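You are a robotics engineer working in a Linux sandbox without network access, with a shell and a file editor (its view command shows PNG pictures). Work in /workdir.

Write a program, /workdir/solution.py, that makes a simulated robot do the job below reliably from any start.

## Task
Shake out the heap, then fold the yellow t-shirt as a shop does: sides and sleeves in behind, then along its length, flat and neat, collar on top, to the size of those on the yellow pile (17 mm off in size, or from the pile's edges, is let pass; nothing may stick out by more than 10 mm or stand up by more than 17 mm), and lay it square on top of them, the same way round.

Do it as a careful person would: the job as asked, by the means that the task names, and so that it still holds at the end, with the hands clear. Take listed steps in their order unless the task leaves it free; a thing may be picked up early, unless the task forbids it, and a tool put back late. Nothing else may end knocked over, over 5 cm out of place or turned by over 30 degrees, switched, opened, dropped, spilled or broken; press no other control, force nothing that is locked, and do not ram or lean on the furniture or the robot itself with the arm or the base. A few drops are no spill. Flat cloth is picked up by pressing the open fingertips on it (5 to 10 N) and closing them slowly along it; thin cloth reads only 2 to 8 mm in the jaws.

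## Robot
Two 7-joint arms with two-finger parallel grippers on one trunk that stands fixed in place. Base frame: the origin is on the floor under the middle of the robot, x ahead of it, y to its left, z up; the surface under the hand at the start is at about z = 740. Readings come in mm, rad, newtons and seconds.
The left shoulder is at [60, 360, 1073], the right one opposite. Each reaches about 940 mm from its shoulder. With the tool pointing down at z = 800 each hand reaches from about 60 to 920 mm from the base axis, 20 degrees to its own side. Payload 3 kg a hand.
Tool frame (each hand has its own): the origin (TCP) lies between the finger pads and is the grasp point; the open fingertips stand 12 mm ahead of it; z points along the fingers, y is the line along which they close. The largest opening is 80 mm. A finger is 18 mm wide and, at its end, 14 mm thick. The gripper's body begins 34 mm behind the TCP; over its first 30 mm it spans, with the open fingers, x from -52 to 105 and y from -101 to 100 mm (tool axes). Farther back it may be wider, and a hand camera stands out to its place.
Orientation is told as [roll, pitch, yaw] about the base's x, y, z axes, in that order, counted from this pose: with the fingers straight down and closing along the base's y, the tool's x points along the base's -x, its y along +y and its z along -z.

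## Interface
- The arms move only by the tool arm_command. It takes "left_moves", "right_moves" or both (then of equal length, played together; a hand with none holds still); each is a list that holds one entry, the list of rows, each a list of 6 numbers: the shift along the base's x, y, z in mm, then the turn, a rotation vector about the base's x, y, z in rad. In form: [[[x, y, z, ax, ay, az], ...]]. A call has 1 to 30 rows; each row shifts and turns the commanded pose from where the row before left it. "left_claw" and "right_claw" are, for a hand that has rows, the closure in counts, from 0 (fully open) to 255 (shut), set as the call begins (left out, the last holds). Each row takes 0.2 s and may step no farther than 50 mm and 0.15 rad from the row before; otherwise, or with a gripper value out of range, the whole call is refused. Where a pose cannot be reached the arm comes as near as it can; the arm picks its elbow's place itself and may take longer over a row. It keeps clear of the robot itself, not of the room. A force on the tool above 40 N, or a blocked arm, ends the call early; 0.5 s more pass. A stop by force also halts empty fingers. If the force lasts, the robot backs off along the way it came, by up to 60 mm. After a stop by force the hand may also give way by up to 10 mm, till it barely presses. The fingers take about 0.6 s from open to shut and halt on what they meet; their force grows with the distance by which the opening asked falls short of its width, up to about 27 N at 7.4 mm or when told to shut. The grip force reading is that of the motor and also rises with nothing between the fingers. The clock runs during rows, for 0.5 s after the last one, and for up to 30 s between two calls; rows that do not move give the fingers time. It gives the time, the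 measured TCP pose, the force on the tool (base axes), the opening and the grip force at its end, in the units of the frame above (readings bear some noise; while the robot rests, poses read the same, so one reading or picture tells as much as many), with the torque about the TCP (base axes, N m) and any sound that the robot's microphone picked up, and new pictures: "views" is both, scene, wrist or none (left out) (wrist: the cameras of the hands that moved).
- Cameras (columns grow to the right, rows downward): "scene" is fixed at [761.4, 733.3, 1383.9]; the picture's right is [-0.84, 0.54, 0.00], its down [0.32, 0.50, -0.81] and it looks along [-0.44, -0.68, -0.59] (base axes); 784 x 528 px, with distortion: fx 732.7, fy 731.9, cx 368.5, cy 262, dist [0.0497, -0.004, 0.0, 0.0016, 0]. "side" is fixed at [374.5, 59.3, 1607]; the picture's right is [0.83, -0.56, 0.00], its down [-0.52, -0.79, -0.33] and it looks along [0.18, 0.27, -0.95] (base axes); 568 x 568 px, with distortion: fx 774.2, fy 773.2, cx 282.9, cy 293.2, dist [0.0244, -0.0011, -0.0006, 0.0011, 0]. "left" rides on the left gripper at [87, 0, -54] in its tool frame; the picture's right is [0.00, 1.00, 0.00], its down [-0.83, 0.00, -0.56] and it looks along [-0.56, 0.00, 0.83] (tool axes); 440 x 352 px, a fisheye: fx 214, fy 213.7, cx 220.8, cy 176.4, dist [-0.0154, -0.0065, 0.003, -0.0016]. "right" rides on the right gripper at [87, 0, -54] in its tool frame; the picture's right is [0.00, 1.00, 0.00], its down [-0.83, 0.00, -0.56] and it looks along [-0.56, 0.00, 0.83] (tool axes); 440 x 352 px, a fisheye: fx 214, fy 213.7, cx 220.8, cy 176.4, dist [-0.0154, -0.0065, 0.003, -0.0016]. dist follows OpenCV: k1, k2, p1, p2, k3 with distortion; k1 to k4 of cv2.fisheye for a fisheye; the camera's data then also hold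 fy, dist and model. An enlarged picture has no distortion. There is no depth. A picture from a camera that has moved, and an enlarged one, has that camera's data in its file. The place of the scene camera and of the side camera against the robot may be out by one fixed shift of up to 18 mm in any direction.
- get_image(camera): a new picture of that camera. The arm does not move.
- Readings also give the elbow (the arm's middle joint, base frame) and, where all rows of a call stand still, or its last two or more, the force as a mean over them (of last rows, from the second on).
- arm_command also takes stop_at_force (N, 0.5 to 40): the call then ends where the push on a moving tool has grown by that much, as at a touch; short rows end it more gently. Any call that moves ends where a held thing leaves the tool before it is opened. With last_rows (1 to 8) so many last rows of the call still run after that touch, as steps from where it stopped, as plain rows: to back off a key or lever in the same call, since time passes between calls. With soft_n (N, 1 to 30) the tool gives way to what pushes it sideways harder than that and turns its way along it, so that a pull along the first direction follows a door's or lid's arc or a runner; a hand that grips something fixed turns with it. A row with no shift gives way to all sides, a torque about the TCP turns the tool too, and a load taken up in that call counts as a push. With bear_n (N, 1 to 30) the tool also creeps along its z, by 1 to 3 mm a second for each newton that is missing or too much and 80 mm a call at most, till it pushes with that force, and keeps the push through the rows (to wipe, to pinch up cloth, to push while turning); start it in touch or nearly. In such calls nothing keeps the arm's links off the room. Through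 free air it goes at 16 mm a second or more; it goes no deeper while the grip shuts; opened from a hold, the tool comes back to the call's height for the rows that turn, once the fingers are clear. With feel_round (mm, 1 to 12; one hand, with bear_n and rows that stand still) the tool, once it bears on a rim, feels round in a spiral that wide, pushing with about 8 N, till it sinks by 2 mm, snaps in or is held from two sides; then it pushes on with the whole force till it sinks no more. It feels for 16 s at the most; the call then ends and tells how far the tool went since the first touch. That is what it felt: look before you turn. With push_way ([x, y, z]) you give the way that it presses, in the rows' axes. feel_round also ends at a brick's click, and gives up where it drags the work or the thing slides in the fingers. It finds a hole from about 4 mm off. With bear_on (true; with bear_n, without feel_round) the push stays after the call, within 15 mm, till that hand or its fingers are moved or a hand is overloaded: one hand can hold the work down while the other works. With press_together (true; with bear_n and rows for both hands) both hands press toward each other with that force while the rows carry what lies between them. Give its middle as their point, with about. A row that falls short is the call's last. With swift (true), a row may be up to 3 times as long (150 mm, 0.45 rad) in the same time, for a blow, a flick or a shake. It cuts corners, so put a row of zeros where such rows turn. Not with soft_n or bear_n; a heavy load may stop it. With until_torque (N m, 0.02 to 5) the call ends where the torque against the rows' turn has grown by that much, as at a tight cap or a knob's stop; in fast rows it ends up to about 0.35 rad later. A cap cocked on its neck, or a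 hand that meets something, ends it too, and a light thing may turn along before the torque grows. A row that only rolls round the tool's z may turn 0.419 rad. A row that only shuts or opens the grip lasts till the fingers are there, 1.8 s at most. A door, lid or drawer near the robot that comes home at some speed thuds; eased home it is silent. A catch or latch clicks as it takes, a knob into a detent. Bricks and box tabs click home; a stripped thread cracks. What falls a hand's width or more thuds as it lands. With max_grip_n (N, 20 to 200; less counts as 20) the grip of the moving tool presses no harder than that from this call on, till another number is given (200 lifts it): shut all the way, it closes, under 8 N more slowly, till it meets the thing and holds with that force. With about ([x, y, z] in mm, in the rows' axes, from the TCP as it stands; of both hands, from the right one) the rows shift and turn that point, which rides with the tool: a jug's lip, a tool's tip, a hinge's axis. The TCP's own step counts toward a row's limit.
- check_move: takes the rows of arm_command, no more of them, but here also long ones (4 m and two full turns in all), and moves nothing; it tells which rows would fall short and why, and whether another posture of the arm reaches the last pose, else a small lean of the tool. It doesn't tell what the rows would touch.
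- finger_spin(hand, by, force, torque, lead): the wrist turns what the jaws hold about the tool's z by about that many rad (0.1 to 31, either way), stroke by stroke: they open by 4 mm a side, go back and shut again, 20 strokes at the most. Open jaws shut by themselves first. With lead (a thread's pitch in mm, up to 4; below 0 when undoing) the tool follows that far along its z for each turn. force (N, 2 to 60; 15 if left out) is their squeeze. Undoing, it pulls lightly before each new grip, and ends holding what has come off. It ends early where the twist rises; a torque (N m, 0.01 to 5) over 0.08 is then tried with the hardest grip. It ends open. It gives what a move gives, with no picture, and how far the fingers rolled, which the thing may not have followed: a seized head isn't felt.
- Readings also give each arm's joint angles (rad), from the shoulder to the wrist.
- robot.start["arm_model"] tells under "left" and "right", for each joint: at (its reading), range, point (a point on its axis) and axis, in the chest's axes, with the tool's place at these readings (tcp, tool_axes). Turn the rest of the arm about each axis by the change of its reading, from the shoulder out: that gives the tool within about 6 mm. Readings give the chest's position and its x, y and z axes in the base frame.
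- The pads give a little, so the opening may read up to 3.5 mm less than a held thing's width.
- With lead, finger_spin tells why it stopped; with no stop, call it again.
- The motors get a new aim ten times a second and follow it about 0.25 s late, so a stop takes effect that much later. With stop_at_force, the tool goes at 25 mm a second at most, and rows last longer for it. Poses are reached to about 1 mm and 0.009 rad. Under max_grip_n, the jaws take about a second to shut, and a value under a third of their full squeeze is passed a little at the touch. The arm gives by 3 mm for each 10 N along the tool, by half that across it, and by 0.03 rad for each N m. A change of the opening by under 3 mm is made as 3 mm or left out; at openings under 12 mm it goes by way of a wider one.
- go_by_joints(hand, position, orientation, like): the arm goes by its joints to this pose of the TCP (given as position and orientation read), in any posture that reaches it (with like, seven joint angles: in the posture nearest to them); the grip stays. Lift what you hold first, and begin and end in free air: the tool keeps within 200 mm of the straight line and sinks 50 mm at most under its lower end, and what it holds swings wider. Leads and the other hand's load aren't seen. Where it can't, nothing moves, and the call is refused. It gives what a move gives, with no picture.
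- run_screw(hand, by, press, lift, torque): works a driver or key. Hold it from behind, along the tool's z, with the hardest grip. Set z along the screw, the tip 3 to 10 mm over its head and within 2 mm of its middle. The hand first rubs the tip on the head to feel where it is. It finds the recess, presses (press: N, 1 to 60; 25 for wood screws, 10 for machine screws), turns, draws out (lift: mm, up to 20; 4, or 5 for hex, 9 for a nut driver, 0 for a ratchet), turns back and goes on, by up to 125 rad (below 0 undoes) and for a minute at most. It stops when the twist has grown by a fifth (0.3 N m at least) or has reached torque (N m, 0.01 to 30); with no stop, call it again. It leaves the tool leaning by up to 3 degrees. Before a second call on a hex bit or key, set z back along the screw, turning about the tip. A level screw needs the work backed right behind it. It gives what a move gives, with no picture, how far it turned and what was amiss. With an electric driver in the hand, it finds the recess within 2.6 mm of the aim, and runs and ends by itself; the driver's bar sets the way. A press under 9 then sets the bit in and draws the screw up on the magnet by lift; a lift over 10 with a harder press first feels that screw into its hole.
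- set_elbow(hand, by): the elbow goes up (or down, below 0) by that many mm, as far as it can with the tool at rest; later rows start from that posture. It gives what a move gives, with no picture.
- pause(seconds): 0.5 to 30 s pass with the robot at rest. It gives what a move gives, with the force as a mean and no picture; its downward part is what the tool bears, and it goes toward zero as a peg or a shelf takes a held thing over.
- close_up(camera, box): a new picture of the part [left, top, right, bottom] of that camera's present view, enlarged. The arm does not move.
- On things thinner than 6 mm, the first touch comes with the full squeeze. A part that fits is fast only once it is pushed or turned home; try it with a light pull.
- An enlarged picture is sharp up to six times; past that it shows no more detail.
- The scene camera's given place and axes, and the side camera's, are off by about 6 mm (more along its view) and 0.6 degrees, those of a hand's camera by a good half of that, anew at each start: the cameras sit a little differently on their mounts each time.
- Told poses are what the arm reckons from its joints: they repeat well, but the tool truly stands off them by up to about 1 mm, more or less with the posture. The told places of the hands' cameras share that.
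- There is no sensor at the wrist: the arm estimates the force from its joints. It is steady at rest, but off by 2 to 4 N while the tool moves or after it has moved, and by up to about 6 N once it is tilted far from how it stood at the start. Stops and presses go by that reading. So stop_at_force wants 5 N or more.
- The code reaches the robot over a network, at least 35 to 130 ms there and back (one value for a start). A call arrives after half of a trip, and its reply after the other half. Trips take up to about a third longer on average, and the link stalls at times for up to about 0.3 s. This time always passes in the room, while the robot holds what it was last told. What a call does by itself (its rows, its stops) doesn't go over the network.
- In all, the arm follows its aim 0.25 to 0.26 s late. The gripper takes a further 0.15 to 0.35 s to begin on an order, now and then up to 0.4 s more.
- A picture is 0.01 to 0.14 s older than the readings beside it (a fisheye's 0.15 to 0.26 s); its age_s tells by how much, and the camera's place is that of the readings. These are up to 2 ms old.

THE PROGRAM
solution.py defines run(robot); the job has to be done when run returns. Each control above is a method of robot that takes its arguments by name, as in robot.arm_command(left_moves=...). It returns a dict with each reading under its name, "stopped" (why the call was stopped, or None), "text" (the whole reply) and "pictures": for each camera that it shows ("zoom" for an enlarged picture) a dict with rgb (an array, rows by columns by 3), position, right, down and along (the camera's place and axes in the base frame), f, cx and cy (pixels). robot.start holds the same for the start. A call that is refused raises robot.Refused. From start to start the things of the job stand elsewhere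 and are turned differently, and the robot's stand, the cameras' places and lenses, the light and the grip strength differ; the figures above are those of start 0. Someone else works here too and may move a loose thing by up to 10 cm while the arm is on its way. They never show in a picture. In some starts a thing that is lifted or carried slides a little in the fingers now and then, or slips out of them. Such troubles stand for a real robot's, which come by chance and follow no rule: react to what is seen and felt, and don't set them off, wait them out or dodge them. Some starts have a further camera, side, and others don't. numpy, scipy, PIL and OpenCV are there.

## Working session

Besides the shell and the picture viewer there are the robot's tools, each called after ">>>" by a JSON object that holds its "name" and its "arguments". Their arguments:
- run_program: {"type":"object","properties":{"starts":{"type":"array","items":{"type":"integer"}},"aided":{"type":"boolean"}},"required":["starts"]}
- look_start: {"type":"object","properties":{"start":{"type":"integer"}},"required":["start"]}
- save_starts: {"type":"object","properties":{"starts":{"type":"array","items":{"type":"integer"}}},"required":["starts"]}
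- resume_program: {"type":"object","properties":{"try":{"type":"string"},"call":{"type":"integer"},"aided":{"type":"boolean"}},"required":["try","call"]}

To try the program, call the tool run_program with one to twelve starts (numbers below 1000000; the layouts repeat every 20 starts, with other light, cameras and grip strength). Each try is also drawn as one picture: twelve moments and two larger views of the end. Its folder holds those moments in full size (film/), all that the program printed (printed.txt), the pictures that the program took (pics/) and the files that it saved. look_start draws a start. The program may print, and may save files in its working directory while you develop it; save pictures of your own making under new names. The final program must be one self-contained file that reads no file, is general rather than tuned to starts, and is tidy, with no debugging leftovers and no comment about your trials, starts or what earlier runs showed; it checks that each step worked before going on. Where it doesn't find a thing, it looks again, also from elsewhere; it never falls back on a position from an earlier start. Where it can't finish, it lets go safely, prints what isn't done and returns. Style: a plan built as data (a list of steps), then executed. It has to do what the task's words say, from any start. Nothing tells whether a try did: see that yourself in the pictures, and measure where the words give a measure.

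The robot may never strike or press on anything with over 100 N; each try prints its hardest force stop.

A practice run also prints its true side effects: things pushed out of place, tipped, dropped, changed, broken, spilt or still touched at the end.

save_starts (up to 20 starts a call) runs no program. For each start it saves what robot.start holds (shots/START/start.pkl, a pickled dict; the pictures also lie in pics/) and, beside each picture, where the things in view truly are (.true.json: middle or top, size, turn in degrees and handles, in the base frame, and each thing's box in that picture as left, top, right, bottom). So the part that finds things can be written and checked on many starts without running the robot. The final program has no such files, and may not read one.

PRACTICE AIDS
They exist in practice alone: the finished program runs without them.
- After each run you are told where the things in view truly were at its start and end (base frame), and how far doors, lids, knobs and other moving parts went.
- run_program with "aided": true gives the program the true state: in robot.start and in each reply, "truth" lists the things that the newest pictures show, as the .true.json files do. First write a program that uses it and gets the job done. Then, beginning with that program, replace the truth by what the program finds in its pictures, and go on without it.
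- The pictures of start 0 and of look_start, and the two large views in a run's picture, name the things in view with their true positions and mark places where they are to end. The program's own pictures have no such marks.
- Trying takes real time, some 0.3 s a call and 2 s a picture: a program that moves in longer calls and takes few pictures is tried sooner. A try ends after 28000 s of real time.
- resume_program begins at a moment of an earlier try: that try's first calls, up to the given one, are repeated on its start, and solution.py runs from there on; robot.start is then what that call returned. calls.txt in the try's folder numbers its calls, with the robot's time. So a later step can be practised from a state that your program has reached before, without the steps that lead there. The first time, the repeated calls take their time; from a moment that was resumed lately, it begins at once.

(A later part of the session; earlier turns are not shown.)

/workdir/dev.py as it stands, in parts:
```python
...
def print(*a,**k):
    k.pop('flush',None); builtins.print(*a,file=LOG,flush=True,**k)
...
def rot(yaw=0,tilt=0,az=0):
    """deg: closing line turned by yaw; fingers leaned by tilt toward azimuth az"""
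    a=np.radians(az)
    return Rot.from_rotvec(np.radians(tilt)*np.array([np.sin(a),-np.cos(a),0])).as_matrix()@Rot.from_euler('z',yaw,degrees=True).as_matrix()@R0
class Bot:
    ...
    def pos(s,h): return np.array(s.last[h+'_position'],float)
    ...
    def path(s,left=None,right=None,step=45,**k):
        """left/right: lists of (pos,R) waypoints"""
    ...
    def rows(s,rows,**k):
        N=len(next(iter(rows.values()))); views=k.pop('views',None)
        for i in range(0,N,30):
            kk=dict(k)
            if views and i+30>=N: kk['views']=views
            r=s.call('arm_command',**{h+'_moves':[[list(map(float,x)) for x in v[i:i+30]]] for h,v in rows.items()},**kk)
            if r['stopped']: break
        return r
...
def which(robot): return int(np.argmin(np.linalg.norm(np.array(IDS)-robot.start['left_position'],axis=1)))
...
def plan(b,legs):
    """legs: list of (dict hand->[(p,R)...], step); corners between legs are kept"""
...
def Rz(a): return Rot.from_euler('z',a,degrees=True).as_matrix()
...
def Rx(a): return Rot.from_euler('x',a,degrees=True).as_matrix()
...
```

```bash
cd /workdir; cut -c1-900 runs/008*/log.txt
```

```text
[1 arm_command 2.9s] t=3.0 stop= | l [499.8, 500.5, 951.1] [0.0, -0.002, -1.576] F[0.6, -0.4, 1.9] o80.0 g0.1 | r [499.5, 99.9, 951.0] [0.001, 0.002, 1.575] F[0.2, 0.1, 1.1] o80.0 g0.1
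{'stopped': None, 'text': 'every row is in reach', 'every row is in reach': '', 'pictures': {}}
310 380 756 lean 0 ['ok', 'ok', 'ok', 'ok', 'ok']
310 380 756 lean 8 ['ok', 'ok', 'ok', 'ok', 'ok']
{'stopped': None, 'text': 'every row is in reach', 'every row is in reach': '', 'pictures': {}}
310 380 756 lean 15 ['ok', 'ok', 'ok', 'ok', 'ok']
310 380 756 lean 22 ['ok', 'ok', 'ok', 'ok', 'ok']
310 330 756 lean 0 ['ok', 'ok', 'ok', 'ok', 'ok']
310 330 756 lean 8 ['ok', 'ok', 'ok', 'ok', 'ok']
310 330 756 lean 15 ['ok', 'ok', 'ok', 'ok', 'ok']
310 330 756 lean 22 ['ok', 'ok', 'ok', 'ok', 'ok']
570 380 756 lean 0 ['S', 'S', 'S', 'S', 'S']
570 380 756 lean 8 ['S', 'S', 'S', 'S', 'ok']
570 380 756 lean 15 ['S', 'S', 'S', 'ok', 'ok']
570 380 756 lean 22 ['S', 'ok', 'ok', 'ok', 'ok']
570 330 756 lean 0 ['S', 'S', 'ok', 'ok', 'ok']
570 330 756 lean 8 ['ok', 'ok', 'ok', 'ok', 'ok']
570 330 756 lean 15 ['ok', 'ok', 'ok', 'ok', 'ok']
570 330 756 lean 22 ['ok', 'ok', 'ok', 'ok', 'ok']
330 380 960 lean 0 ['ok', 'ok', 'ok', 'ok', 'ok']
330 380 960 lean 8 ['ok', 'ok', 'ok', 'ok', 'ok']
330 380 960 lean 15 ['ok', 'ok', 'ok', 'ok', 'ok']
330 380 960 lean 22 ['ok', 'ok', 'ok', 'ok', 'ok']
620 0 800 lean 0 ['ok', 'ok', 'ok', 'ok', 'ok']
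620 0 800 lean 8 ['ok', 'ok', 'ok', 'ok', 'ok']
620 0 800 lean 15 ['ok', 'ok', 'ok', 'ok', 'ok']
620 0 800 lean 22 ['ok', 'ok', 'ok', 'ok', 'ok']
830 30 800 lean 0 ['S', 'S', 'ok', 'ok', 'ok']
830 30 800 lean 8 ['ok', 'ok', 'ok', 'ok', 'ok']
830 30 800 lean 15 ['ok', 'ok', 'ok', 'ok', 'ok']
830 30 800 lean 22 ['ok', 'ok', 'ok', 'ok', 'ok']
```

```bash
cd /workdir; cat > exp.py <<'EOF'
def run(robot):
    b=Bot(robot); n=which(robot); D=[]
    def test(c,a,lean,yl=-90,yr=90,far=330):
        u=np.array([np.cos(np.radians(a)),np.sin(np.radians(a)),0]); c=np.array(c,float)
        Rl=Rz(a-90)@Rx(-lean)@rot(yl); Rr=Rz(a-90)@Rx(lean)@rot(yr)
        b.rows(plan(b,[({'left':[(c+u*far/2,Rl)],'right':[(c-u*far/2,Rr)]},48)]))
        e0=np.linalg.norm(b.pos('left')-c-u*far/2)+np.linalg.norm(b.pos('right')-c+u*far/2)
        k=int((far-70)/20)
        r=b.rows({'left':[[*(-u*10),0,0,0]]*k,'right':[[*(u*10),0,0,0]]*k})
        print('RES',c,a,lean,yl,yr,'e0',round(e0),'sep',round(np.linalg.norm(b.pos('left')-b.pos('right'))),r['text'][:160].replace('\n',' '))
        D.append((b.last['left_joint angles'],b.last['right_joint angles'],r['text']))
        b.rows({'left':[[*(u*30),0,0,0]]*3,'right':[[*(-u*30),0,0,0]]*3})
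    b.path(left=[([500,500,950],rot(-90))],right=[([500,100,950],rot(90))])
    if n==0:
        for lean in (0,8,15): test((310,370,870),90,lean)
        for lean in (0,8,15): test((560,330,870),90,lean)
    if n==1:
        for lean in (0,8,15): test((700,0,870),90,lean)
        for a in (60,120): test((650,0,870),a,8)
        for lean in (0,15): test((330,370,980),90,lean)
    if n==2:
        for a in (60,40,20,0): test((480,250,870),a,0,-90,90,420)
    if n==3:
        for a in (120,140): test((450,250,870),a,0,-90,90,420)
        for a in (110,130): test((400,380,870),a,0,-90,90,420)
    if n==4:
        for a in (60,30,0,-20): test((480,120,870),a,0,-90,90,420)
    if n==5:
        for yl,yr in ((-45,45),(0,0),(-135,135),(45,45)): test((330,370,870),90,0,yl,yr)
    pickle.dump(D,open('coll.pkl','wb'))
EOF
cat dev.py exp.py > solution.py
```

```text
(no output)
```

>>> {"name": "run_program", "arguments": {"starts": [0,1,2,3,4,5], "aided": true}}

```text
start 0: the program ran to its end; ended at 38 s after 19 calls; force stops 0; side effects: none; picture: runs/009_start0/film.png
truly, at the start (base frame, mm): yellow t-shirt middle [595.0, 261.0, 767.0], its own corners (two of the hem, then the upper outer ends) [[605.0, 256.0, 741.0], [572.0, 305.0, 741.0], [550.0, 339.0, 742.0], [645.0, 184.0, 741.0]], the middle of its top edge [599.0, 369.0, 743.0], 25% lying open; folded yellow t-shirt middle [695.0, 14.0, 771.0], turned -60.0 degrees
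truly, at the end (base frame, mm): yellow t-shirt middle [595.0, 261.0, 767.0], its own corners (two of the hem, then the upper outer ends) [[605.0, 256.0, 741.0], [572.0, 305.0, 741.0], [550.0, 339.0, 742.0], [645.0, 184.0, 741.0]], the middle of its top edge [599.0, 369.0, 743.0], 25% lying open; folded yellow t-shirt middle [695.0, 14.0, 771.0], turned -60.0 degrees; folded yellow t-shirt middle [701.0, 18.0, 750.0], turned -62.0 degrees

start 1: the program ran to its end; ended at 52 s after 22 calls; force stops 0; side effects: none; picture: runs/009_start1/film.png
truly, at the start (base frame, mm): yellow t-shirt middle [599.0, 285.0, 767.0], its own corners (two of the hem, then the upper outer ends) [[604.0, 294.0, 741.0], [554.0, 263.0, 741.0], [519.0, 244.0, 742.0], [679.0, 331.0, 741.0]], the middle of its top edge [492.0, 294.0, 743.0], 24% lying open; folded yellow t-shirt middle [657.0, -64.0, 771.0], turned -93.0 degrees; folded yellow t-shirt middle [667.0, -64.0, 750.0], turned -96.0 degrees
truly, at the end (base frame, mm): yellow t-shirt middle [599.0, 285.0, 767.0], its own corners (two of the hem, then the upper outer ends) [[604.0, 294.0, 741.0], [554.0, 263.0, 741.0], [519.0, 244.0, 742.0], [679.0, 331.0, 741.0]], the middle of its top edge [492.0, 294.0, 743.0], 24% lying open

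start 2: the program ran to its end; ended at 30 s after 13 calls; force stops 0; side effects: none; picture: runs/009_start2/film.png
truly, at the start (base frame, mm): yellow t-shirt middle [601.0, 281.0, 767.0], its own corners (two of the hem, then the upper outer ends) [[608.0, 289.0, 741.0], [552.0, 271.0, 741.0], [514.0, 259.0, 742.0], [689.0, 308.0, 741.0]], the middle of its top edge [499.0, 314.0, 743.0], 24% lying open; folded yellow t-shirt middle [620.0, 41.0, 771.0], turned -99.0 degrees; folded yellow t-shirt middle [630.0, 37.0, 750.0], turned -101.0 degrees
truly, at the end (base frame, mm): yellow t-shirt middle [601.0, 281.0, 767.0], its own corners (two of the hem, then the upper outer ends) [[608.0, 289.0, 741.0], [552.0, 271.0, 741.0], [514.0, 259.0, 742.0], [689.0, 308.0, 741.0]], the middle of its top edge [499.0, 314.0, 743.0], 24% lying open; folded yellow t-shirt middle [620.0, 41.0, 771.0], turned -99.0 degrees; folded yellow t-shirt middle [630.0, 37.0, 750.0], turned -101.0 degrees

start 3: the program ran to its end; ended at 36 s after 13 calls; force stops 0; side effects: none; picture: runs/009_start3/film.png
truly, at the start (base frame, mm): yellow t-shirt middle [596.0, 288.0, 767.0], its own corners (two of the hem, then the upper outer ends) [[599.0, 298.0, 741.0], [558.0, 255.0, 741.0], [530.0, 227.0, 742.0], [661.0, 353.0, 741.0]], the middle of its top edge [490.0, 268.0, 743.0], 25% lying open; folded yellow t-shirt middle [568.0, -47.0, 771.0], turned -83.0 degrees; folded yellow t-shirt middle [580.0, -38.0, 750.0], turned -86.0 degrees
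truly, at the end (base frame, mm): yellow t-shirt middle [596.0, 288.0, 767.0], its own corners (two of the hem, then the upper outer ends) [[599.0, 298.0, 741.0], [558.0, 255.0, 741.0], [530.0, 227.0, 742.0], [661.0, 353.0, 741.0]], the middle of its top edge [490.0, 268.0, 743.0], 25% lying open; folded yellow t-shirt middle [568.0, -47.0, 771.0], turned -83.0 degrees; folded yellow t-shirt middle [580.0, -38.0, 750.0], turned -86.0 degrees

start 4: the program ran to its end; ended at 32 s after 13 calls; force stops 0; side effects: none; picture: runs/009_start4/film.png
truly, at the start (base frame, mm): yellow t-shirt middle [586.0, 258.0, 767.0], its own corners (two of the hem, then the upper outer ends) [[592.0, 249.0, 741.0], [590.0, 308.0, 741.0], [590.0, 348.0, 742.0], [587.0, 166.0, 741.0]], the middle of its top edge [647.0, 347.0, 743.0], 24% lying open; folded yellow t-shirt middle [569.0, -55.0, 771.0], turned -77.0 degrees; folded yellow t-shirt middle [579.0, -43.0, 750.0], turned -79.0 degrees
truly, at the end (base frame, mm): yellow t-shirt middle [586.0, 258.0, 767.0], its own corners (two of the hem, then the upper outer ends) [[592.0, 249.0, 741.0], [590.0, 308.0, 741.0], [590.0, 348.0, 742.0], [587.0, 166.0, 741.0]], the middle of its top edge [647.0, 347.0, 743.0], 24% lying open; folded yellow t-shirt middle [569.0, -55.0, 771.0], turned -77.0 degrees; folded yellow t-shirt middle [579.0, -43.0, 750.0], turned -79.0 degrees

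start 5: the program ran to its end; ended at 32 s after 13 calls; force stops 4, the hardest at 49 N; side effects: none; picture: runs/009_start5/film.png
truly, at the start (base frame, mm): yellow t-shirt middle [593.0, 267.0, 768.0], its own corners (two of the hem, then the upper outer ends) [[643.0, 226.0, 742.0], [651.0, 317.0, 742.0], [634.0, 354.0, 741.0], [600.0, 174.0, 741.0]], the middle of its top edge [510.0, 327.0, 742.0], 20% lying open; folded yellow t-shirt middle [593.0, -59.0, 771.0], turned -90.0 degrees; folded yellow t-shirt middle [603.0, -56.0, 750.0], turned -93.0 degrees
truly, at the end (base frame, mm): yellow t-shirt middle [593.0, 267.0, 768.0], its own corners (two of the hem, then the upper outer ends) [[643.0, 226.0, 742.0], [651.0, 317.0, 742.0], [634.0, 354.0, 741.0], [600.0, 174.0, 741.0]], the middle of its top edge [510.0, 327.0, 742.0], 20% lying open; folded yellow t-shirt middle [593.0, -59.0, 771.0], turned -90.0 degrees; folded yellow t-shirt middle [603.0, -56.0, 750.0], turned -93.0 degrees
```

```bash
cd /workdir; grep -h RES runs/009*/log.txt | cut -c1-200; python3 -c "
import pickle; print(pickle.load(open('runs/009_start0/coll.pkl','rb'))[0][2][-900:])"
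```

```text
RES [310. 370. 870.] 90 0 -90 90 e0 3 sep 218 t: 6.4 left_position: [309.7, 483.7, 870.4] left_orientation: [-0.002, 0.002, -1.569] left_wrist_force: [1.7, 0.6, 0.3] left_moment: [-0.1, 0.33, -0.03] l
RES [310. 370. 870.] 90 8 -90 90 e0 2 sep 173 t: 10.6 left_position: [310.5, 459.0, 869.5] left_orientation: [-0.002, -0.136, -1.571] left_wrist_force: [1.1, 0.0, 0.9] left_moment: [0.12, 0.14, 0.07] 
RES [310. 370. 870.] 90 15 -90 90 e0 2 sep 98 t: 17.4 left_position: [309.5, 423.5, 869.2] left_orientation: [0.0, -0.256, -1.571] left_wrist_force: [0.3, 2.5, -1.8] left_moment: [-0.33, 0.2, -0.03] l
RES [560. 330. 870.] 90 0 -90 90 e0 2 sep 104 t: 24.9 left_position: [559.8, 378.5, 869.1] left_orientation: [-0.004, 0.002, -1.559] left_wrist_force: [3.3, 7.5, 0.0] left_moment: [-0.3, 0.32, 0.01] l
RES [560. 330. 870.] 90 8 -90 90 e0 1 sep 87 t: 31.2 left_position: [562.8, 377.5, 869.5] left_orientation: [-0.005, -0.171, -1.554] left_wrist_force: [8.3, 30.7, -2.4] left_moment: [-1.65, 0.61, 0.24
RES [560. 330. 870.] 90 15 -90 90 e0 1 sep 76 t: 36.3 left_position: [560.6, 368.2, 869.8] left_orientation: [-0.002, -0.271, -1.564] left_wrist_force: [1.4, 11.3, 0.0] left_moment: [-0.59, 0.13, -0.0
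RES [700.   0. 870.] 90 0 -90 90 e0 1 sep 122 t: 10.6 left_position: [700.1, 60.6, 870.6] left_orientation: [0.0, 0.005, -1.569] left_wrist_force: [0.8, 0.9, -1.3] left_moment: [-0.17, 0.24, -0.04] le
RES [700.   0. 870.] 90 8 -90 90 e0 1 sep 88 t: 16.9 left_position: [702.9, 43.2, 868.7] left_orientation: [0.002, -0.157, -1.569] left_wrist_force: [1.8, 21.5, -2.1] left_moment: [-1.38, 0.34, -0.27]
RES [700.   0. 870.] 90 15 -90 90 e0 1 sep 76 t: 22.5 left_position: [701.3, 38.1, 870.0] left_orientation: [0.0, -0.267, -1.571] left_wrist_force: [1.1, 8.5, -1.3] left_moment: [-0.63, 0.08, -0.02] l
RES [650.   0. 870.] 60 8 -90 90 e0 2 sep 88 t: 29.1 left_position: [674.7, 40.5, 869.2] left_orientation: [0.002, -0.157, -2.084] left_wrist_force: [15.4, 19.7, -3.4] left_moment: [-1.07, 0.95, -0.15
RES [650.   0. 870.] 120 8 -90 90 e0 1 sep 87 t: 36.6 left_position: [630.9, 35.8, 870.2] left_orientation: [0.002, -0.168, -1.054] left_wrist_force: [-12.2, 20.6, 1.5] left_moment: [-1.43, -0.5, -0.3
RES [330. 370. 980.] 90 0 -90 90 e0 3 sep 102 t: 44.9 left_position: [332.4, 423.3, 979.9] left_orientation: [0.001, -0.009, -1.562] left_wrist_force: [1.9, 3.1, -1.1] left_moment: [-0.24, 0.35, -0.01
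RES [330. 370. 980.] 90 15 -90 90 e0 1 sep 76 t: 50.5 left_position: [330.7, 408.7, 980.6] left_orientation: [0.002, -0.267, -1.569] left_wrist_force: [2.4, 15.1, -3.9] left_moment: [-0.99, 0.21, 0.06
RES [480. 250. 870.] 60 0 -90 90 e0 1 sep 106 t: 10.3 left_position: [506.7, 296.6, 870.1] left_orientation: [0.0, -0.002, -2.092] left_wrist_force: [-0.9, 0.3, 0.1] left_moment: [-0.01, -0.07, 0.03] 
RES [480. 250. 870.] 40 0 -90 90 e0 1 sep 105 t: 17.5 left_position: [519.7, 284.1, 870.3] left_orientation: [0.002, 0.005, -2.444] left_wrist_force: [0.1, 2.2, -0.5] left_moment: [-0.12, 0.03, 0.01] 
RES [480. 250. 870.] 20 0 -90 90 e0 1 sep 190 t: 23.1 left_position: [569.0, 282.8, 870.0] left_orientation: [-0.002, 0.005, -2.791] left_wrist_force: [-0.9, 1.0, -1.1] left_moment: [0.0, -0.2, 0.1] l
RES [480. 250. 870.] 0 0 -90 90 e0 1 sep 209 t: 28.4 left_position: [580.0, 249.9, 870.2] left_orientation: [0.0, 0.005, -3.14] left_wrist_force: [-1.1, 0.7, -0.4] left_moment: [0.15, 0.05, 0.04] left
RES [450. 250. 870.] 120 0 -90 90 e0 1 sep 105 t: 9.9 left_position: [423.3, 295.3, 869.9] left_orientation: [0.003, -0.004, -1.047] left_wrist_force: [0.1, -0.4, 0.0] left_moment: [0.02, 0.15, -0.06]
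RES [450. 250. 870.] 140 0 -90 90 e0 30 sep 205 t: 20.0 left_position: [391.4, 321.0, 869.7] left_orientation: [-0.002, 0.003, -0.81] left_wrist_force: [-0.2, 0.8, 0.0] left_moment: [-0.09, 0.0, -0.1]
RES [400. 380. 870.] 110 0 -90 90 e0 1 sep 164 t: 29.0 left_position: [371.8, 457.0, 869.8] left_orientation: [0.0, 0.009, -1.216] left_wrist_force: [-1.1, -1.2, -0.6] left_moment: [0.04, -0.13, 0.05]
RES [400. 380. 870.] 130 0 -90 90 e0 2 sep 225 t: 35.0 left_position: [326.3, 465.5, 870.0] left_orientation: [-0.001, 0.003, -0.869] left_wrist_force: [1.1, 0.9, 0.0] left_moment: [-0.07, 0.19, -0.02
RES [480. 120. 870.] 60 0 -90 90 e0 1 sep 112 t: 9.4 left_position: [508.2, 167.8, 869.7] left_orientation: [0.0, -0.001, -2.09] left_wrist_force: [0.1, -0.1, 1.2] left_moment: [0.17, 0.07, -0.07] lef
RES [480. 120. 870.] 30 0 -90 90 e0 1 sep 105 t: 17.3 left_position: [525.5, 146.6, 869.9] left_orientation: [0.0, 0.0, -2.618] left_wrist_force: [2.1, 2.0, 0.6] left_moment: [-0.18, 0.36, -0.06] left
RES [480. 120. 870.] 0 0 -90 90 e0 2 sep 209 t: 23.0 left_position: [584.1, 119.1, 870.2] left_orientation: [0.0, 0.009, 3.142] left_wrist_force: [2.1, 0.9, -0.5] left_moment: [-0.16, 0.3, -0.13] left
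RES [480. 120. 870.] -20 0 -90 90 e0 2 sep 203 t: 30.7 left_position: [575.4, 84.9, 870.6] left_orientation: [0.002, 0.005, 2.796] left_wrist_force: [1.7, 0.7, 1.0] left_moment: [0.14, 0.41, -0.06] le
RES [330. 370. 870.] 90 0 -45 45 e0 2 sep 157 t: 7.5 left_position: [332.0, 448.8, 869.2] left_orientation: [-0.005, -0.016, -0.817] left_wrist_force: [-1.9, -1.3, -0.9] left_moment: [0.15, 0.07, 0.17
RES [330. 370. 870.] 90 0 0 0 e0 2 sep 195 t: 12.7 left_position: [331.6, 467.2, 870.1] left_orientation: [-0.058, 0.003, 0.019] left_wrist_force: [-2.5, -2.3, 2.0] left_moment: [0.27, -0.2, 0.0] left
RES [330. 370. 870.] 90 0 -135 135 e0 2 sep 155 t: 21.8 left_position: [329.6, 448.2, 870.3] left_orientation: [0.031, -0.058, -2.255] left_wrist_force: [0.0, 1.0, 1.4] left_moment: [-0.24, 0.21, 0.13
RES [330. 370. 870.] 90 0 45 45 e0 2 sep 137 t: 31.0 left_position: [328.6, 436.9, 869.4] left_orientation: [-0.073, 0.023, 0.695] left_wrist_force: [-2.2, -0.6, 1.0] left_moment: [0.22, 0.06, 0.26] l
02, -1.569]
left_wrist_force: [1.7, 0.6, 0.3]
left_moment: [-0.1, 0.33, -0.03]
left_opening: 80.0
left_grip_force: 0.0
left_joint angles: [0.337, -0.59, -1.107, 3.032, -0.974, 0.649, -1.396]
left_elbow: [-53.0, 477.9, 1355.9]
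left hand out of reach, approached as far as the arm can: row 6 (row 6: the arm would meet the robot's body; short by 9.0 mm and 0.0 rad)
right_position: [309.9, 265.5, 870.1]
right_orientation: [0.003, -0.002, 1.568]
right_wrist_force: [-0.7, -0.9, 1.9]
right_moment: [0.17, -0.11, -0.09]
right_opening: 80.0
right_grip_force: 0.1
right_joint angles: [0.983, 0.635, 0.236, 1.709, -0.185, 0.819, -0.267]
right_elbow: [184.0, -140.0, 1280.1]
left joints allow a turn about the tool's z of: [0.0, -3.491]
right joints allow a turn about the tool's z of: [2.967, -3.84]
chest position: [-0.1, -0.1, 1072.9]
chest axes: [[1.0, 0.0, 0.0], [0.0, 1.0, 0.0001], [0.0, -0.0001, 1.0]]
```

```bash
cd /workdir; ls; cat dev.py; echo ------; cat exp.py | head -80
```

```text
dev.py
exp.py
kin.py
lib0.py
mont.py
pics
runs
shots
sn.py
snaps.py
solution.py
start0
tmp
import time, pickle, builtins
LOG=open('log.txt','w') if __name__!='dev' else None
def print(*a,**k):
    k.pop('flush',None); builtins.print(*a,file=LOG,flush=True,**k)
import numpy as np, cv2
from scipy.spatial.transform import Rotation as Rot
R0=np.diag([-1.,1.,-1.])
def rot(yaw=0,tilt=0,az=0):
    """deg: closing line turned by yaw; fingers leaned by tilt toward azimuth az"""
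    a=np.radians(az)
    return Rot.from_rotvec(np.radians(tilt)*np.array([np.sin(a),-np.cos(a),0])).as_matrix()@Rot.from_euler('z',yaw,degrees=True).as_matrix()@R0
class Bot:
    def __init__(s,robot):
        s.r=robot; s.tr=None; s.last=robot.start; s.n=0; s.log=[]
    def pos(s,h): return np.array(s.last[h+'_position'],float)
    def R(s,h): return Rot.from_euler('xyz',s.last[h+'_orientation']).as_matrix()@R0
    def call(s,name,**k):
        s.n+=1; t0=time.time(); r=getattr(s.r,name)(**k)
        if 'left_position' in r: s.last=r
        l=s.last
        print(f"[{s.n} {name} {time.time()-t0:.1f}s] t={l['t']:.1f} stop={(r.get('stopped') or '')[:70]}",*[f"| {h[0]} {l[h+'_position']} {l[h+'_orientation']} F{l[h+'_wrist_force']} o{l[h+'_opening']} g{l[h+'_grip_force']}" for h in ('left','right') if h+'_moves' in k or k.get('hand')==h],flush=True)
        if r.get('truth'):
            tr=r['truth']; tr=tr if isinstance(tr,list) else tr.get('things',[])
            for o in tr:
                if o['name']=='yellow t-shirt': s.tr=o; break
        return r
    def path(s,left=None,right=None,step=45,**k):
        """left/right: lists of (pos,R) waypoints"""
        W={h:[(s.pos(h),s.R(h))]+[(np.array(p,float),R) for p,R in w] for h,w in (('left',left),('right',right)) if w}
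        rows={h:[] for h in W}
        mx=0.43 if k.get('swift') else 0.14
        for i in range(1,len(next(iter(W.values())))):
            D={}
            for h,w in W.items():
                if w[i][1] is None: w[i]=(w[i][0],w[i-1][1])
                D[h]=np.r_[w[i][0]-w[i-1][0],Rot.from_matrix(w[i][1]@w[i-1][1].T).as_rotvec()]
            n=max(1,*[int(np.ceil(max(np.linalg.norm(d[:3])/step,np.linalg.norm(d[3:])/mx))) for d in D.values()])
            for h in W: rows[h]+=[(D[h]/n).tolist()]*n
        return s.rows(rows,**k)
    def rows(s,rows,**k):
        N=len(next(iter(rows.values()))); views=k.pop('views',None)
        for i in range(0,N,30):
            kk=dict(k)
            if views and i+30>=N: kk['views']=views
            r=s.call('arm_command',**{h+'_moves':[[list(map(float,x)) for x in v[i:i+30]]] for h,v in rows.items()},**kk)
            if r['stopped']: break
        return r
    def go(s,h,p,R=None,**k): return s.path(**{h:[(p,R)]},**k)
    def claw(s,h,c,n=3,**k): return s.rows({h:[[0]*6]*n},**{h+'_claw':int(c)},**k)
    def pic(s,c): return s.call('get_image',camera=c)['pictures'][c]
def shirt(r):
    tr=r['truth']; tr=tr if isinstance(tr,list) else tr.get('things',[])
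    return [o for o in tr if o['name']=='yellow t-shirt'][0]
def zoom(b,c,box): return b.call('close_up',camera=c,box=list(box))['pictures']['zoom']
def wrap(a,p=180): return (a+p/2)%p-p/2
IDS= [[478.4, 481.2, 1015.0], [380.4, 504.5, 1054.4], [396.8, 441.5, 1034.5], [383.2, 418.0, 1055.2], [432.9, 525.1, 1068.5], [500.9, 483.6, 1000.0], [390.8, 352.8, 1098.5], [346.7, 403.2, 1095.1], [397.4, 376.5, 1102.4], [427.1, 444.0, 1027.7], [363.1, 454.4, 1009.9], [396.5, 518.4, 1022.3], [469.6, 471.9, 1074.5], [404.1, 536.6, 1022.6], [370.7, 370.4, 1071.3], [306.7, 412.5, 1090.4], [394.0, 468.6, 1019.7], [417.2, 501.7, 1096.4], [398.8, 448.4, 1001.5], [397.8, 463.5, 1026.0]]
def which(robot): return int(np.argmin(np.linalg.norm(np.array(IDS)-robot.start['left_position'],axis=1)))
SH={'left':np.array([60,360.]),'right':np.array([60,-360.])}
def az(v): return np.degrees(np.arctan2(v[1],v[0]))
def unit(v): return np.asarray(v,float)/np.linalg.norm(v)
def ori(h,p,line):
    """line: azimuth (deg) of the closing line"""
    d=np.array(p[:2])-SH[h]; r=np.linalg.norm(d)
    yaw=wrap(line-90-az(d))+az(d)
    return rot(yaw,float(np.clip((r-740)*0.25,0,25)),az(d))
def snap(b,name,c=(520,380),hz=1150):
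    b.go('left',[c[0]+50,c[1],hz],rot(0,20,180))
    p=b.pic('left'); z=zoom(b,'left',[100,0,340,240])
    pickle.dump(dict(pic=p,zoom=z,truth=b.tr),open(f'snap_{name}.pkl','wb'))
    print('SNAP',name,{k:b.tr[k] for k in('own_corners','neck','lies_open','top_z')})
def resample(W,step,turn):
    """W: {hand:[(p,R),...]} with the present pose first -> rows"""
    n=len(next(iter(W.values()))); seg={h:[np.r_[w[i+1][0]-w[i][0],Rot.from_matrix(w[i+1][1]@w[i][1].T).as_rotvec()] for i in range(n-1)] for h,w in W.items()}
    cost=np.array([max(1e-6,*[max(np.linalg.norm(seg[h][i][:3])/step,np.linalg.norm(seg[h][i][3:])/turn) for h in W]) for i in range(n-1)])
    T=np.r_[0,np.cumsum(cost)]; N=max(1,int(np.ceil(T[-1]))); rows={}
    for h,w in W.items():
        P=[]
        for t in np.linspace(0,T[-1],N+1):
            i=min(np.searchsorted(T,t,side='right')-1,n-2); f=(t-T[i])/cost[i]
            P.append((w[i][0]+f*seg[h][i][:3],Rot.from_rotvec(f*seg[h][i][3:]).as_matrix()@w[i][1]))
        rows[h]=[np.r_[b[0]-a[0],Rot.from_matrix(b[1]@a[1].T).as_rotvec()].tolist() for a,b in zip(P,P[1:])]
    return rows
def plan(b,legs):
    """legs: list of (dict hand->[(p,R)...], step); corners between legs are kept"""
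    cur={h:(b.pos(h),b.R(h)) for h in legs[0][0]}; rows={h:[] for h in cur}
    for way,step in legs:
        W={}
        for h,w in way.items():
            W[h]=[cur[h]]
            for p,R in w: W[h].append((np.array(p,float),W[h][-1][1] if R is None else R))
            cur[h]=W[h][-1]
        for h,r in resample(W,step,0.14).items(): rows[h]+=r
    return rows
def counts(w): return int(round(255*(1-w/80)))
def project(cam, P):
    d=np.asarray(P,float)-np.asarray(cam['position'])
    x=d@np.asarray(cam['right']); y=d@np.asarray(cam['down']); z=d@np.asarray(cam['along'])
    f=cam['f']; fy=cam.get('fy',f); k=cam.get('dist')
    if cam.get('model')=='fisheye':
        r=np.hypot(x,y)+1e-9; th=np.arctan2(r,z); t2=th*th
        td=th*(1+t2*(k[0]+t2*(k[1]+t2*(k[2]+t2*k[3]))))
        u=x/r*td; v=y/r*td; ok=th<1.1
    else:
        ok=z>1; z=np.where(ok,z,1); u=x/z; v=y/z
    uv=np.stack([u*f+cam['cx'],v*fy+cam['cy']],-1); uv[~ok]=-10
    return uv
X0,Y0,S=200,-250,2.0
GX,GY=np.meshgrid(np.arange(X0,950,S),np.arange(Y0,850,S),indexing='ij')
def top(cam,z=745):
    uv=project(cam,np.stack([GX,GY,np.full_like(GX,z)],-1)).astype('f4')
    return cv2.remap(np.ascontiguousarray(cam['rgb']),uv[...,0],uv[...,1],cv2.INTER_LINEAR)
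def yellow(im):
    f=cv2.GaussianBlur(im,(0,0),0.8).astype('f4')+4
    return ((f[...,0]-f[...,2])/(f[...,0]+f[...,2])>0.3)&(f[...,0]>f[...,1]*0.98)&(GX>243)&(GY>-200)
def outline(pic,pile):
    m=yellow(top(pic)).astype('u1')
    m[np.hypot(GX-pile[0],GY-pile[1]+25)<150]=0
    m=cv2.morphologyEx(m,cv2.MORPH_OPEN,np.ones((3,3)))
    cs=cv2.findContours(m,cv2.RETR_EXTERNAL,cv2.CHAIN_APPROX_NONE)[0]
    cs=[c[:,0,::-1]*S+[X0,Y0] for c in cs if cv2.contourArea(c)>1500]
    return max(cs,key=lambda c:c[:,1].max())
def snap(b,name,c=(500,380),hz=1170):
    b.path(left=[([c[0]+70,c[1],hz],rot(0,20,180))],right=[([350,-150,1000],rot(30))])
    p=b.pic('left'); z=zoom(b,'left',[100,0,340,240])
    pickle.dump(dict(pic=p,zoom=z,truth=b.tr),open(f'snap_{name}.pkl','wb'))
    print('SNAP',name,{k:b.tr[k] for k in('own_corners','neck','lies_open','top_z')})
    return p
def tipdir(C,p,r=45):
    return unit(p-C[np.linalg.norm(C-p,axis=1)<r].mean(0))
def pinch(b,G,mode,w=56):
    """G: hand->(xy,R)"""
    hs=list(G); op={h+'_claw':counts(w) for h in hs}
    b.rows(plan(b,[({h:[([*p,860],R)] for h,(p,R) in G.items()},48),({h:[([*p,770],R)] for h,(p,R) in G.items()},45),({h:[([*p,756 if mode else 754.2],R)] for h,(p,R) in G.items()},8)]),**op)
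    cl={h+'_claw':255 for h in hs}
    if mode:
        b.rows({h:[[0]*6]*3 for h in hs},bear_n=6)
        b.rows({h:[[0]*6]*1 for h in hs},bear_n=6,**cl)
    else: b.rows({h:[[0]*6] for h in hs},**cl)
def Rz(a): return Rot.from_euler('z',a,degrees=True).as_matrix()
def grab(b,G,w,z=754.3,hover=830):
    hs=list(G); op={h+'_claw':counts(w) for h in hs}
    b.rows(plan(b,[({h:[([*p,max(hover,z+50)],R)] for h,(p,R) in G.items()},48),({h:[([*p,z+14],R)] for h,(p,R) in G.items()},40),({h:[([*p,z],R)] for h,(p,R) in G.items()},8)]),**op)
    b.rows({h:[[0]*6] for h in hs},**{h+'_claw':255 for h in hs})
def arc(a,e,z0,z1,peak,n=10):
    a=np.array(a,float);e=np.array(e,float)
    return [[*(a+(e-a)*(1-np.cos(t))/2),z0+(z1-z0)*t/np.pi+peak*np.sin(t)] for t in np.linspace(0,np.pi,n+1)[1:]]
def drop(b,hs,w=36,up=60):
    b.rows({h:[[0]*6,[0,0,up/2,0,0,0],[0,0,up/2,0,0,0]] for h in hs},**{h+'_claw':counts(w) for h in hs})
def fold(b,h,a,e,R,w,peak,z0=754.3,z1=764,step=30):
    grab(b,{h:(a,R)},w,z0)
    b.rows(plan(b,[({h:[(p,None) for p in arc(a,e,z0,z1,peak)]},step)]))
    drop(b,[h])
def Rx(a): return Rot.from_euler('x',a,degrees=True).as_matrix()
def Ry(a): return Rot.from_euler('y',a,degrees=True).as_matrix()
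def check(b,G):
    k={}
    for h,W in G.items():
        cur=(b.pos(h),b.R(h)); rows=[]
        for p,R in W:
            p=np.array(p,float); rows.append(np.r_[p-cur[0],Rot.from_matrix(R@cur[1].T).as_rotvec()].tolist()); cur=(p,R)
        k[h+'_moves']=[rows]
    return b.r.check_move(**k)
------
def run(robot):
    b=Bot(robot); n=which(robot); D=[]
    def test(c,a,lean,yl=-90,yr=90,far=330):
        u=np.array([np.cos(np.radians(a)),np.sin(np.radians(a)),0]); c=np.array(c,float)
        Rl=Rz(a-90)@Rx(-lean)@rot(yl); Rr=Rz(a-90)@Rx(lean)@rot(yr)
        b.rows(plan(b,[({'left':[(c+u*far/2,Rl)],'right':[(c-u*far/2,Rr)]},48)]))
        e0=np.linalg.norm(b.pos('left')-c-u*far/2)+np.linalg.norm(b.pos('right')-c+u*far/2)
        k=int((far-70)/20)
        r=b.rows({'left':[[*(-u*10),0,0,0]]*k,'right':[[*(u*10),0,0,0]]*k})
        print('RES',c,a,lean,yl,yr,'e0',round(e0),'sep',round(np.linalg.norm(b.pos('left')-b.pos('right'))),r['text'][:160].replace('\n',' '))
        D.append((b.last['left_joint angles'],b.last['right_joint angles'],r['text']))
        b.rows({'left':[[*(u*30),0,0,0]]*3,'right':[[*(-u*30),0,0,0]]*3})
    b.path(left=[([500,500,950],rot(-90))],right=[([500,100,950],rot(90))])
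    if n==0:
        for lean in (0,8,15): test((310,370,870),90,lean)
        for lean in (0,8,15): test((560,330,870),90,lean)
    if n==1:
        for lean in (0,8,15): test((700,0,870),90,lean)
        for a in (60,120): test((650,0,870),a,8)
        for lean in (0,15): test((330,370,980),90,lean)
    if n==2:
        for a in (60,40,20,0): test((480,250,870),a,0,-90,90,420)
    if n==3:
        for a in (120,140): test((450,250,870),a,0,-90,90,420)
        for a in (110,130): test((400,380,870),a,0,-90,90,420)
    if n==4:
        for a in (60,30,0,-20): test((480,120,870),a,0,-90,90,420)
    if n==5:
        for yl,yr in ((-45,45),(0,0),(-135,135),(45,45)): test((330,370,870),90,0,yl,yr)
    pickle.dump(D,open('coll.pkl','wb'))
```

```bash
cd /workdir; diff <(cat dev.py) runs/006_start0/solution.py | grep '^>' | cut -c3- | head -220; cat snaps.py sn.py; cat shots/0/pics/000_scene.true.json 2>/dev/null | head -60
```

```text
def hang_lay(b,p,A=(470,200),B=(520,610)):
    R=b.R('left')
    b.rows(plan(b,[({'left':[([*p,900],None),([480,280,1290],R)]},48)]))
    b.rows({'left':[[0,0,-100,0,0,0],[0,0,100,0,0,0]]*2},swift=True)
    A=np.array(A);B=np.array(B)
    b.rows(plan(b,[({'left':[([*A,1190],None),([*(A+(B-A)*.25),1030],None),([*(A+(B-A)*.65),850],None),([*B,765],None)]},48)]))
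    b.path(left=[([*B,765],None),([*B,860],None)],left_claw=0)
def two(b,pl,pr,mode,L,y0=380,Dmax=None):
    a=az(pl-pr); turn=wrap(90-a,360); D=np.linalg.norm(pl-pr)
    G={'left':(pl,rot(-90-turn)),'right':(pr,rot(90-turn))}
    if -90-turn-az(pl-SH['left'])<-190: G['left']=(pl,rot(90-turn))
    pinch(b,G,mode)
    Rl=Rz(turn)@G['left'][1]; Rr=Rz(turn)@G['right'][1]
    def at(x,z,D,t=0): return {'left':([x,y0+D/2,z],Rl),'right':([x,y0-D/2,z],Rot.from_euler('x',t,degrees=True).as_matrix()@Rr)}
    def way(*A): return {h:[x[h] for x in A] for h in G}
    W={'left':[([*pl,860],None)],'right':[([*pr,860],None)]}
    c0=(pl+pr)/2
    for f in (.25,.5,.75,1):
        c=c0+(np.array([380,y0])-c0)*f; u=np.array([np.cos(np.radians(a+turn*f)),np.sin(np.radians(a+turn*f))]); z=860+340*min(1,f*1.4)
        W['left'].append(([*(c+u*(D-20*f)/2),z],Rz(turn*f)@G['left'][1])); W['right'].append(([*(c-u*(D-20*f)/2),z],Rz(turn*f)@G['right'][1]))
    b.rows(plan(b,[(W,48)]))
    n=int(((Dmax or D+70)-D+20)/10)
    b.rows({'left':[[0,5,0,0,0,0]]*n,'right':[[0,-5,0,0,0,0]]*n},stop_at_force=6)
    D2=np.linalg.norm(b.pos('left')-b.pos('right')); print('stretch',D,D2); D=D2-12
    b.rows({'left':[[0,-6,0,0,0,0]]+[[70,0,60,0,0,0],[-70,0,-60,0,0,0]]*2,'right':[[0,6,0,0,0,0]]+[[70,0,60,0,0,0],[-70,0,-60,0,0,0]]*2},swift=True)
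    x1=280+L
    b.rows(plan(b,[(way(at(240,740+L+40,D)),48),(way(at(300,740+L-30,D),at(300+.3*L,740+.6*L,D),at(x1-60,830,D,10),at(x1,795,D,12)),40)]))
    b.rows({h:[[0]*6,[5,0,40,0,0,0],[0,0,40,0,0,0]] for h in G},left_claw=0,right_claw=0)
def run(robot):
    b=Bot(robot); n=which(robot); mode=n%2
    T=robot.start['truth']; T=T if isinstance(T,list) else T['things']
    pile=[o for o in T if o['name']!='yellow t-shirt'][0]['centre']
    C=outline(snap(b,'0'),pile); c=C.mean(0)
    tip=C[np.argmax(np.linalg.norm(C-c,axis=1))]; d=tipdir(C,tip); p=tip-15*d
    pinch(b,{'left':(p,ori('left',p,az(d)+90))},mode)
    hang_lay(b,p)
    C=outline(snap(b,'1'),pile)
    a=C[np.argmax(C[:,1])]; e=C[np.argmax(np.linalg.norm(C-a,axis=1))]; a=C[np.argmax(np.linalg.norm(C-e,axis=1))]
    two(b,a-15*tipdir(C,a),e-13*tipdir(C,e),mode,340,410)
    C=outline(snap(b,'2'),pile)
    for k in '34':
        O=np.array(b.tr['own_corners'])[:,:2]
        if max(O[0][0],O[1][0])<430 and np.linalg.norm(O[0]-O[1])>200:
            i,j=(0,1) if O[0][1]>O[1][1] else (1,0); c=C.mean(0)
            two(b,O[i]+18*unit(c-O[i]),O[j]+18*unit(c-O[j]),mode,420,335,330); print('HEM')
            snap(b,k); break
        elif k=='3':
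            a=C[np.argmax(C[:,1]+.5*C[:,0])]; e=C[np.argmin(C[:,0])]
            two(b,a-15*tipdir(C,a),e-13*tipdir(C,e),mode,350,400)
            C=outline(snap(b,k),pile)
import sys,glob,pickle,cv2,numpy as np
from lib0 import *
def tile(f,xr=(230,830),yr=(30,730),s=1.6):
    d=pickle.load(open(f,'rb')); a=ortho(d['pic'],745,xr,yr,s); z=ortho(d['zoom'],745,xr,yr,s)
    m=cv2.erode((z.sum(2)>0).astype('u1'),np.ones((5,5)))>0; a[m]=z[m]
    a=a[:,:,::-1].copy(); t=d['truth']
    for i,p in enumerate(t['own_corners']+[t['neck']]):
        q=(int((yr[1]-p[1])/s),int((xr[1]-p[0])/s)); cv2.circle(a,q,3,(0,0,255),-1); cv2.putText(a,'hHsSn'[i],(q[0]+4,q[1]),0,0.5,(255,255,255),1)
    cv2.putText(a,f[5:-4],(3,12),0,0.45,(255,255,255),1)
    return a
if __name__=='__main__':
    T=[tile(f) for f in sys.argv[2:]]; c=int(sys.argv[1])
    while len(T)%c: T.append(T[0]*0)
    cv2.imwrite('tmp/m.png',np.vstack([np.hstack(T[i:i+c]) for i in range(0,len(T),c)]))
import snaps,cv2,numpy as np,sys,glob,os
run=sorted(glob.glob('runs/*'))[-1] if len(sys.argv)<2 or sys.argv[1]=='-' else glob.glob('runs/'+sys.argv[1]+'*')[0]
a=[float(x) for x in sys.argv[2:]] or [260,770,50,600,1.1]
T=[snaps.tile(f,(a[0],a[1]),(a[2],a[3]),a[4]) for f in sorted(glob.glob(run+'/snap_*.pkl'))]
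c=min(4,len(T))
while len(T)%c: T.append(T[0]*0)
cv2.imwrite('tmp/m.png',np.vstack([np.hstack(T[i:i+c]) for i in range(0,len(T),c)]))
os.system(f"grep -v 'get_image\\|close_up' {run}/log.txt | sed 's/arm_command//; s/stop= //' | cut -c1-200")
{"time_s": 0.0, "things": [{"name": "yellow t-shirt", "centre": [595.0, 261.0, 767.0], "corners": [[480.0, 303.0, 747.0], [527.0, 190.0, 777.0], [691.0, 163.0, 743.0], [635.0, 372.0, 748.0]], "top_z": 816.0, "own_corners": [[605.0, 256.0, 741.0], [572.0, 305.0, 741.0], [550.0, 339.0, 742.0], [645.0, 184.0, 741.0]], "lies_open": 0.25, "neck": [599.0, 369.0, 743.0], "box": [129, 368, 369, 542]}, {"name": "folded yellow t-shirt", "centre": [695.0, 14.0, 771.0], "size": [189.0, 229.0, 21.0], "yaw": -60.0, "tilt": 0, "foot_top_z": [761.0, 782.0], "box": [-40, 282, 192, 435]}]}
```

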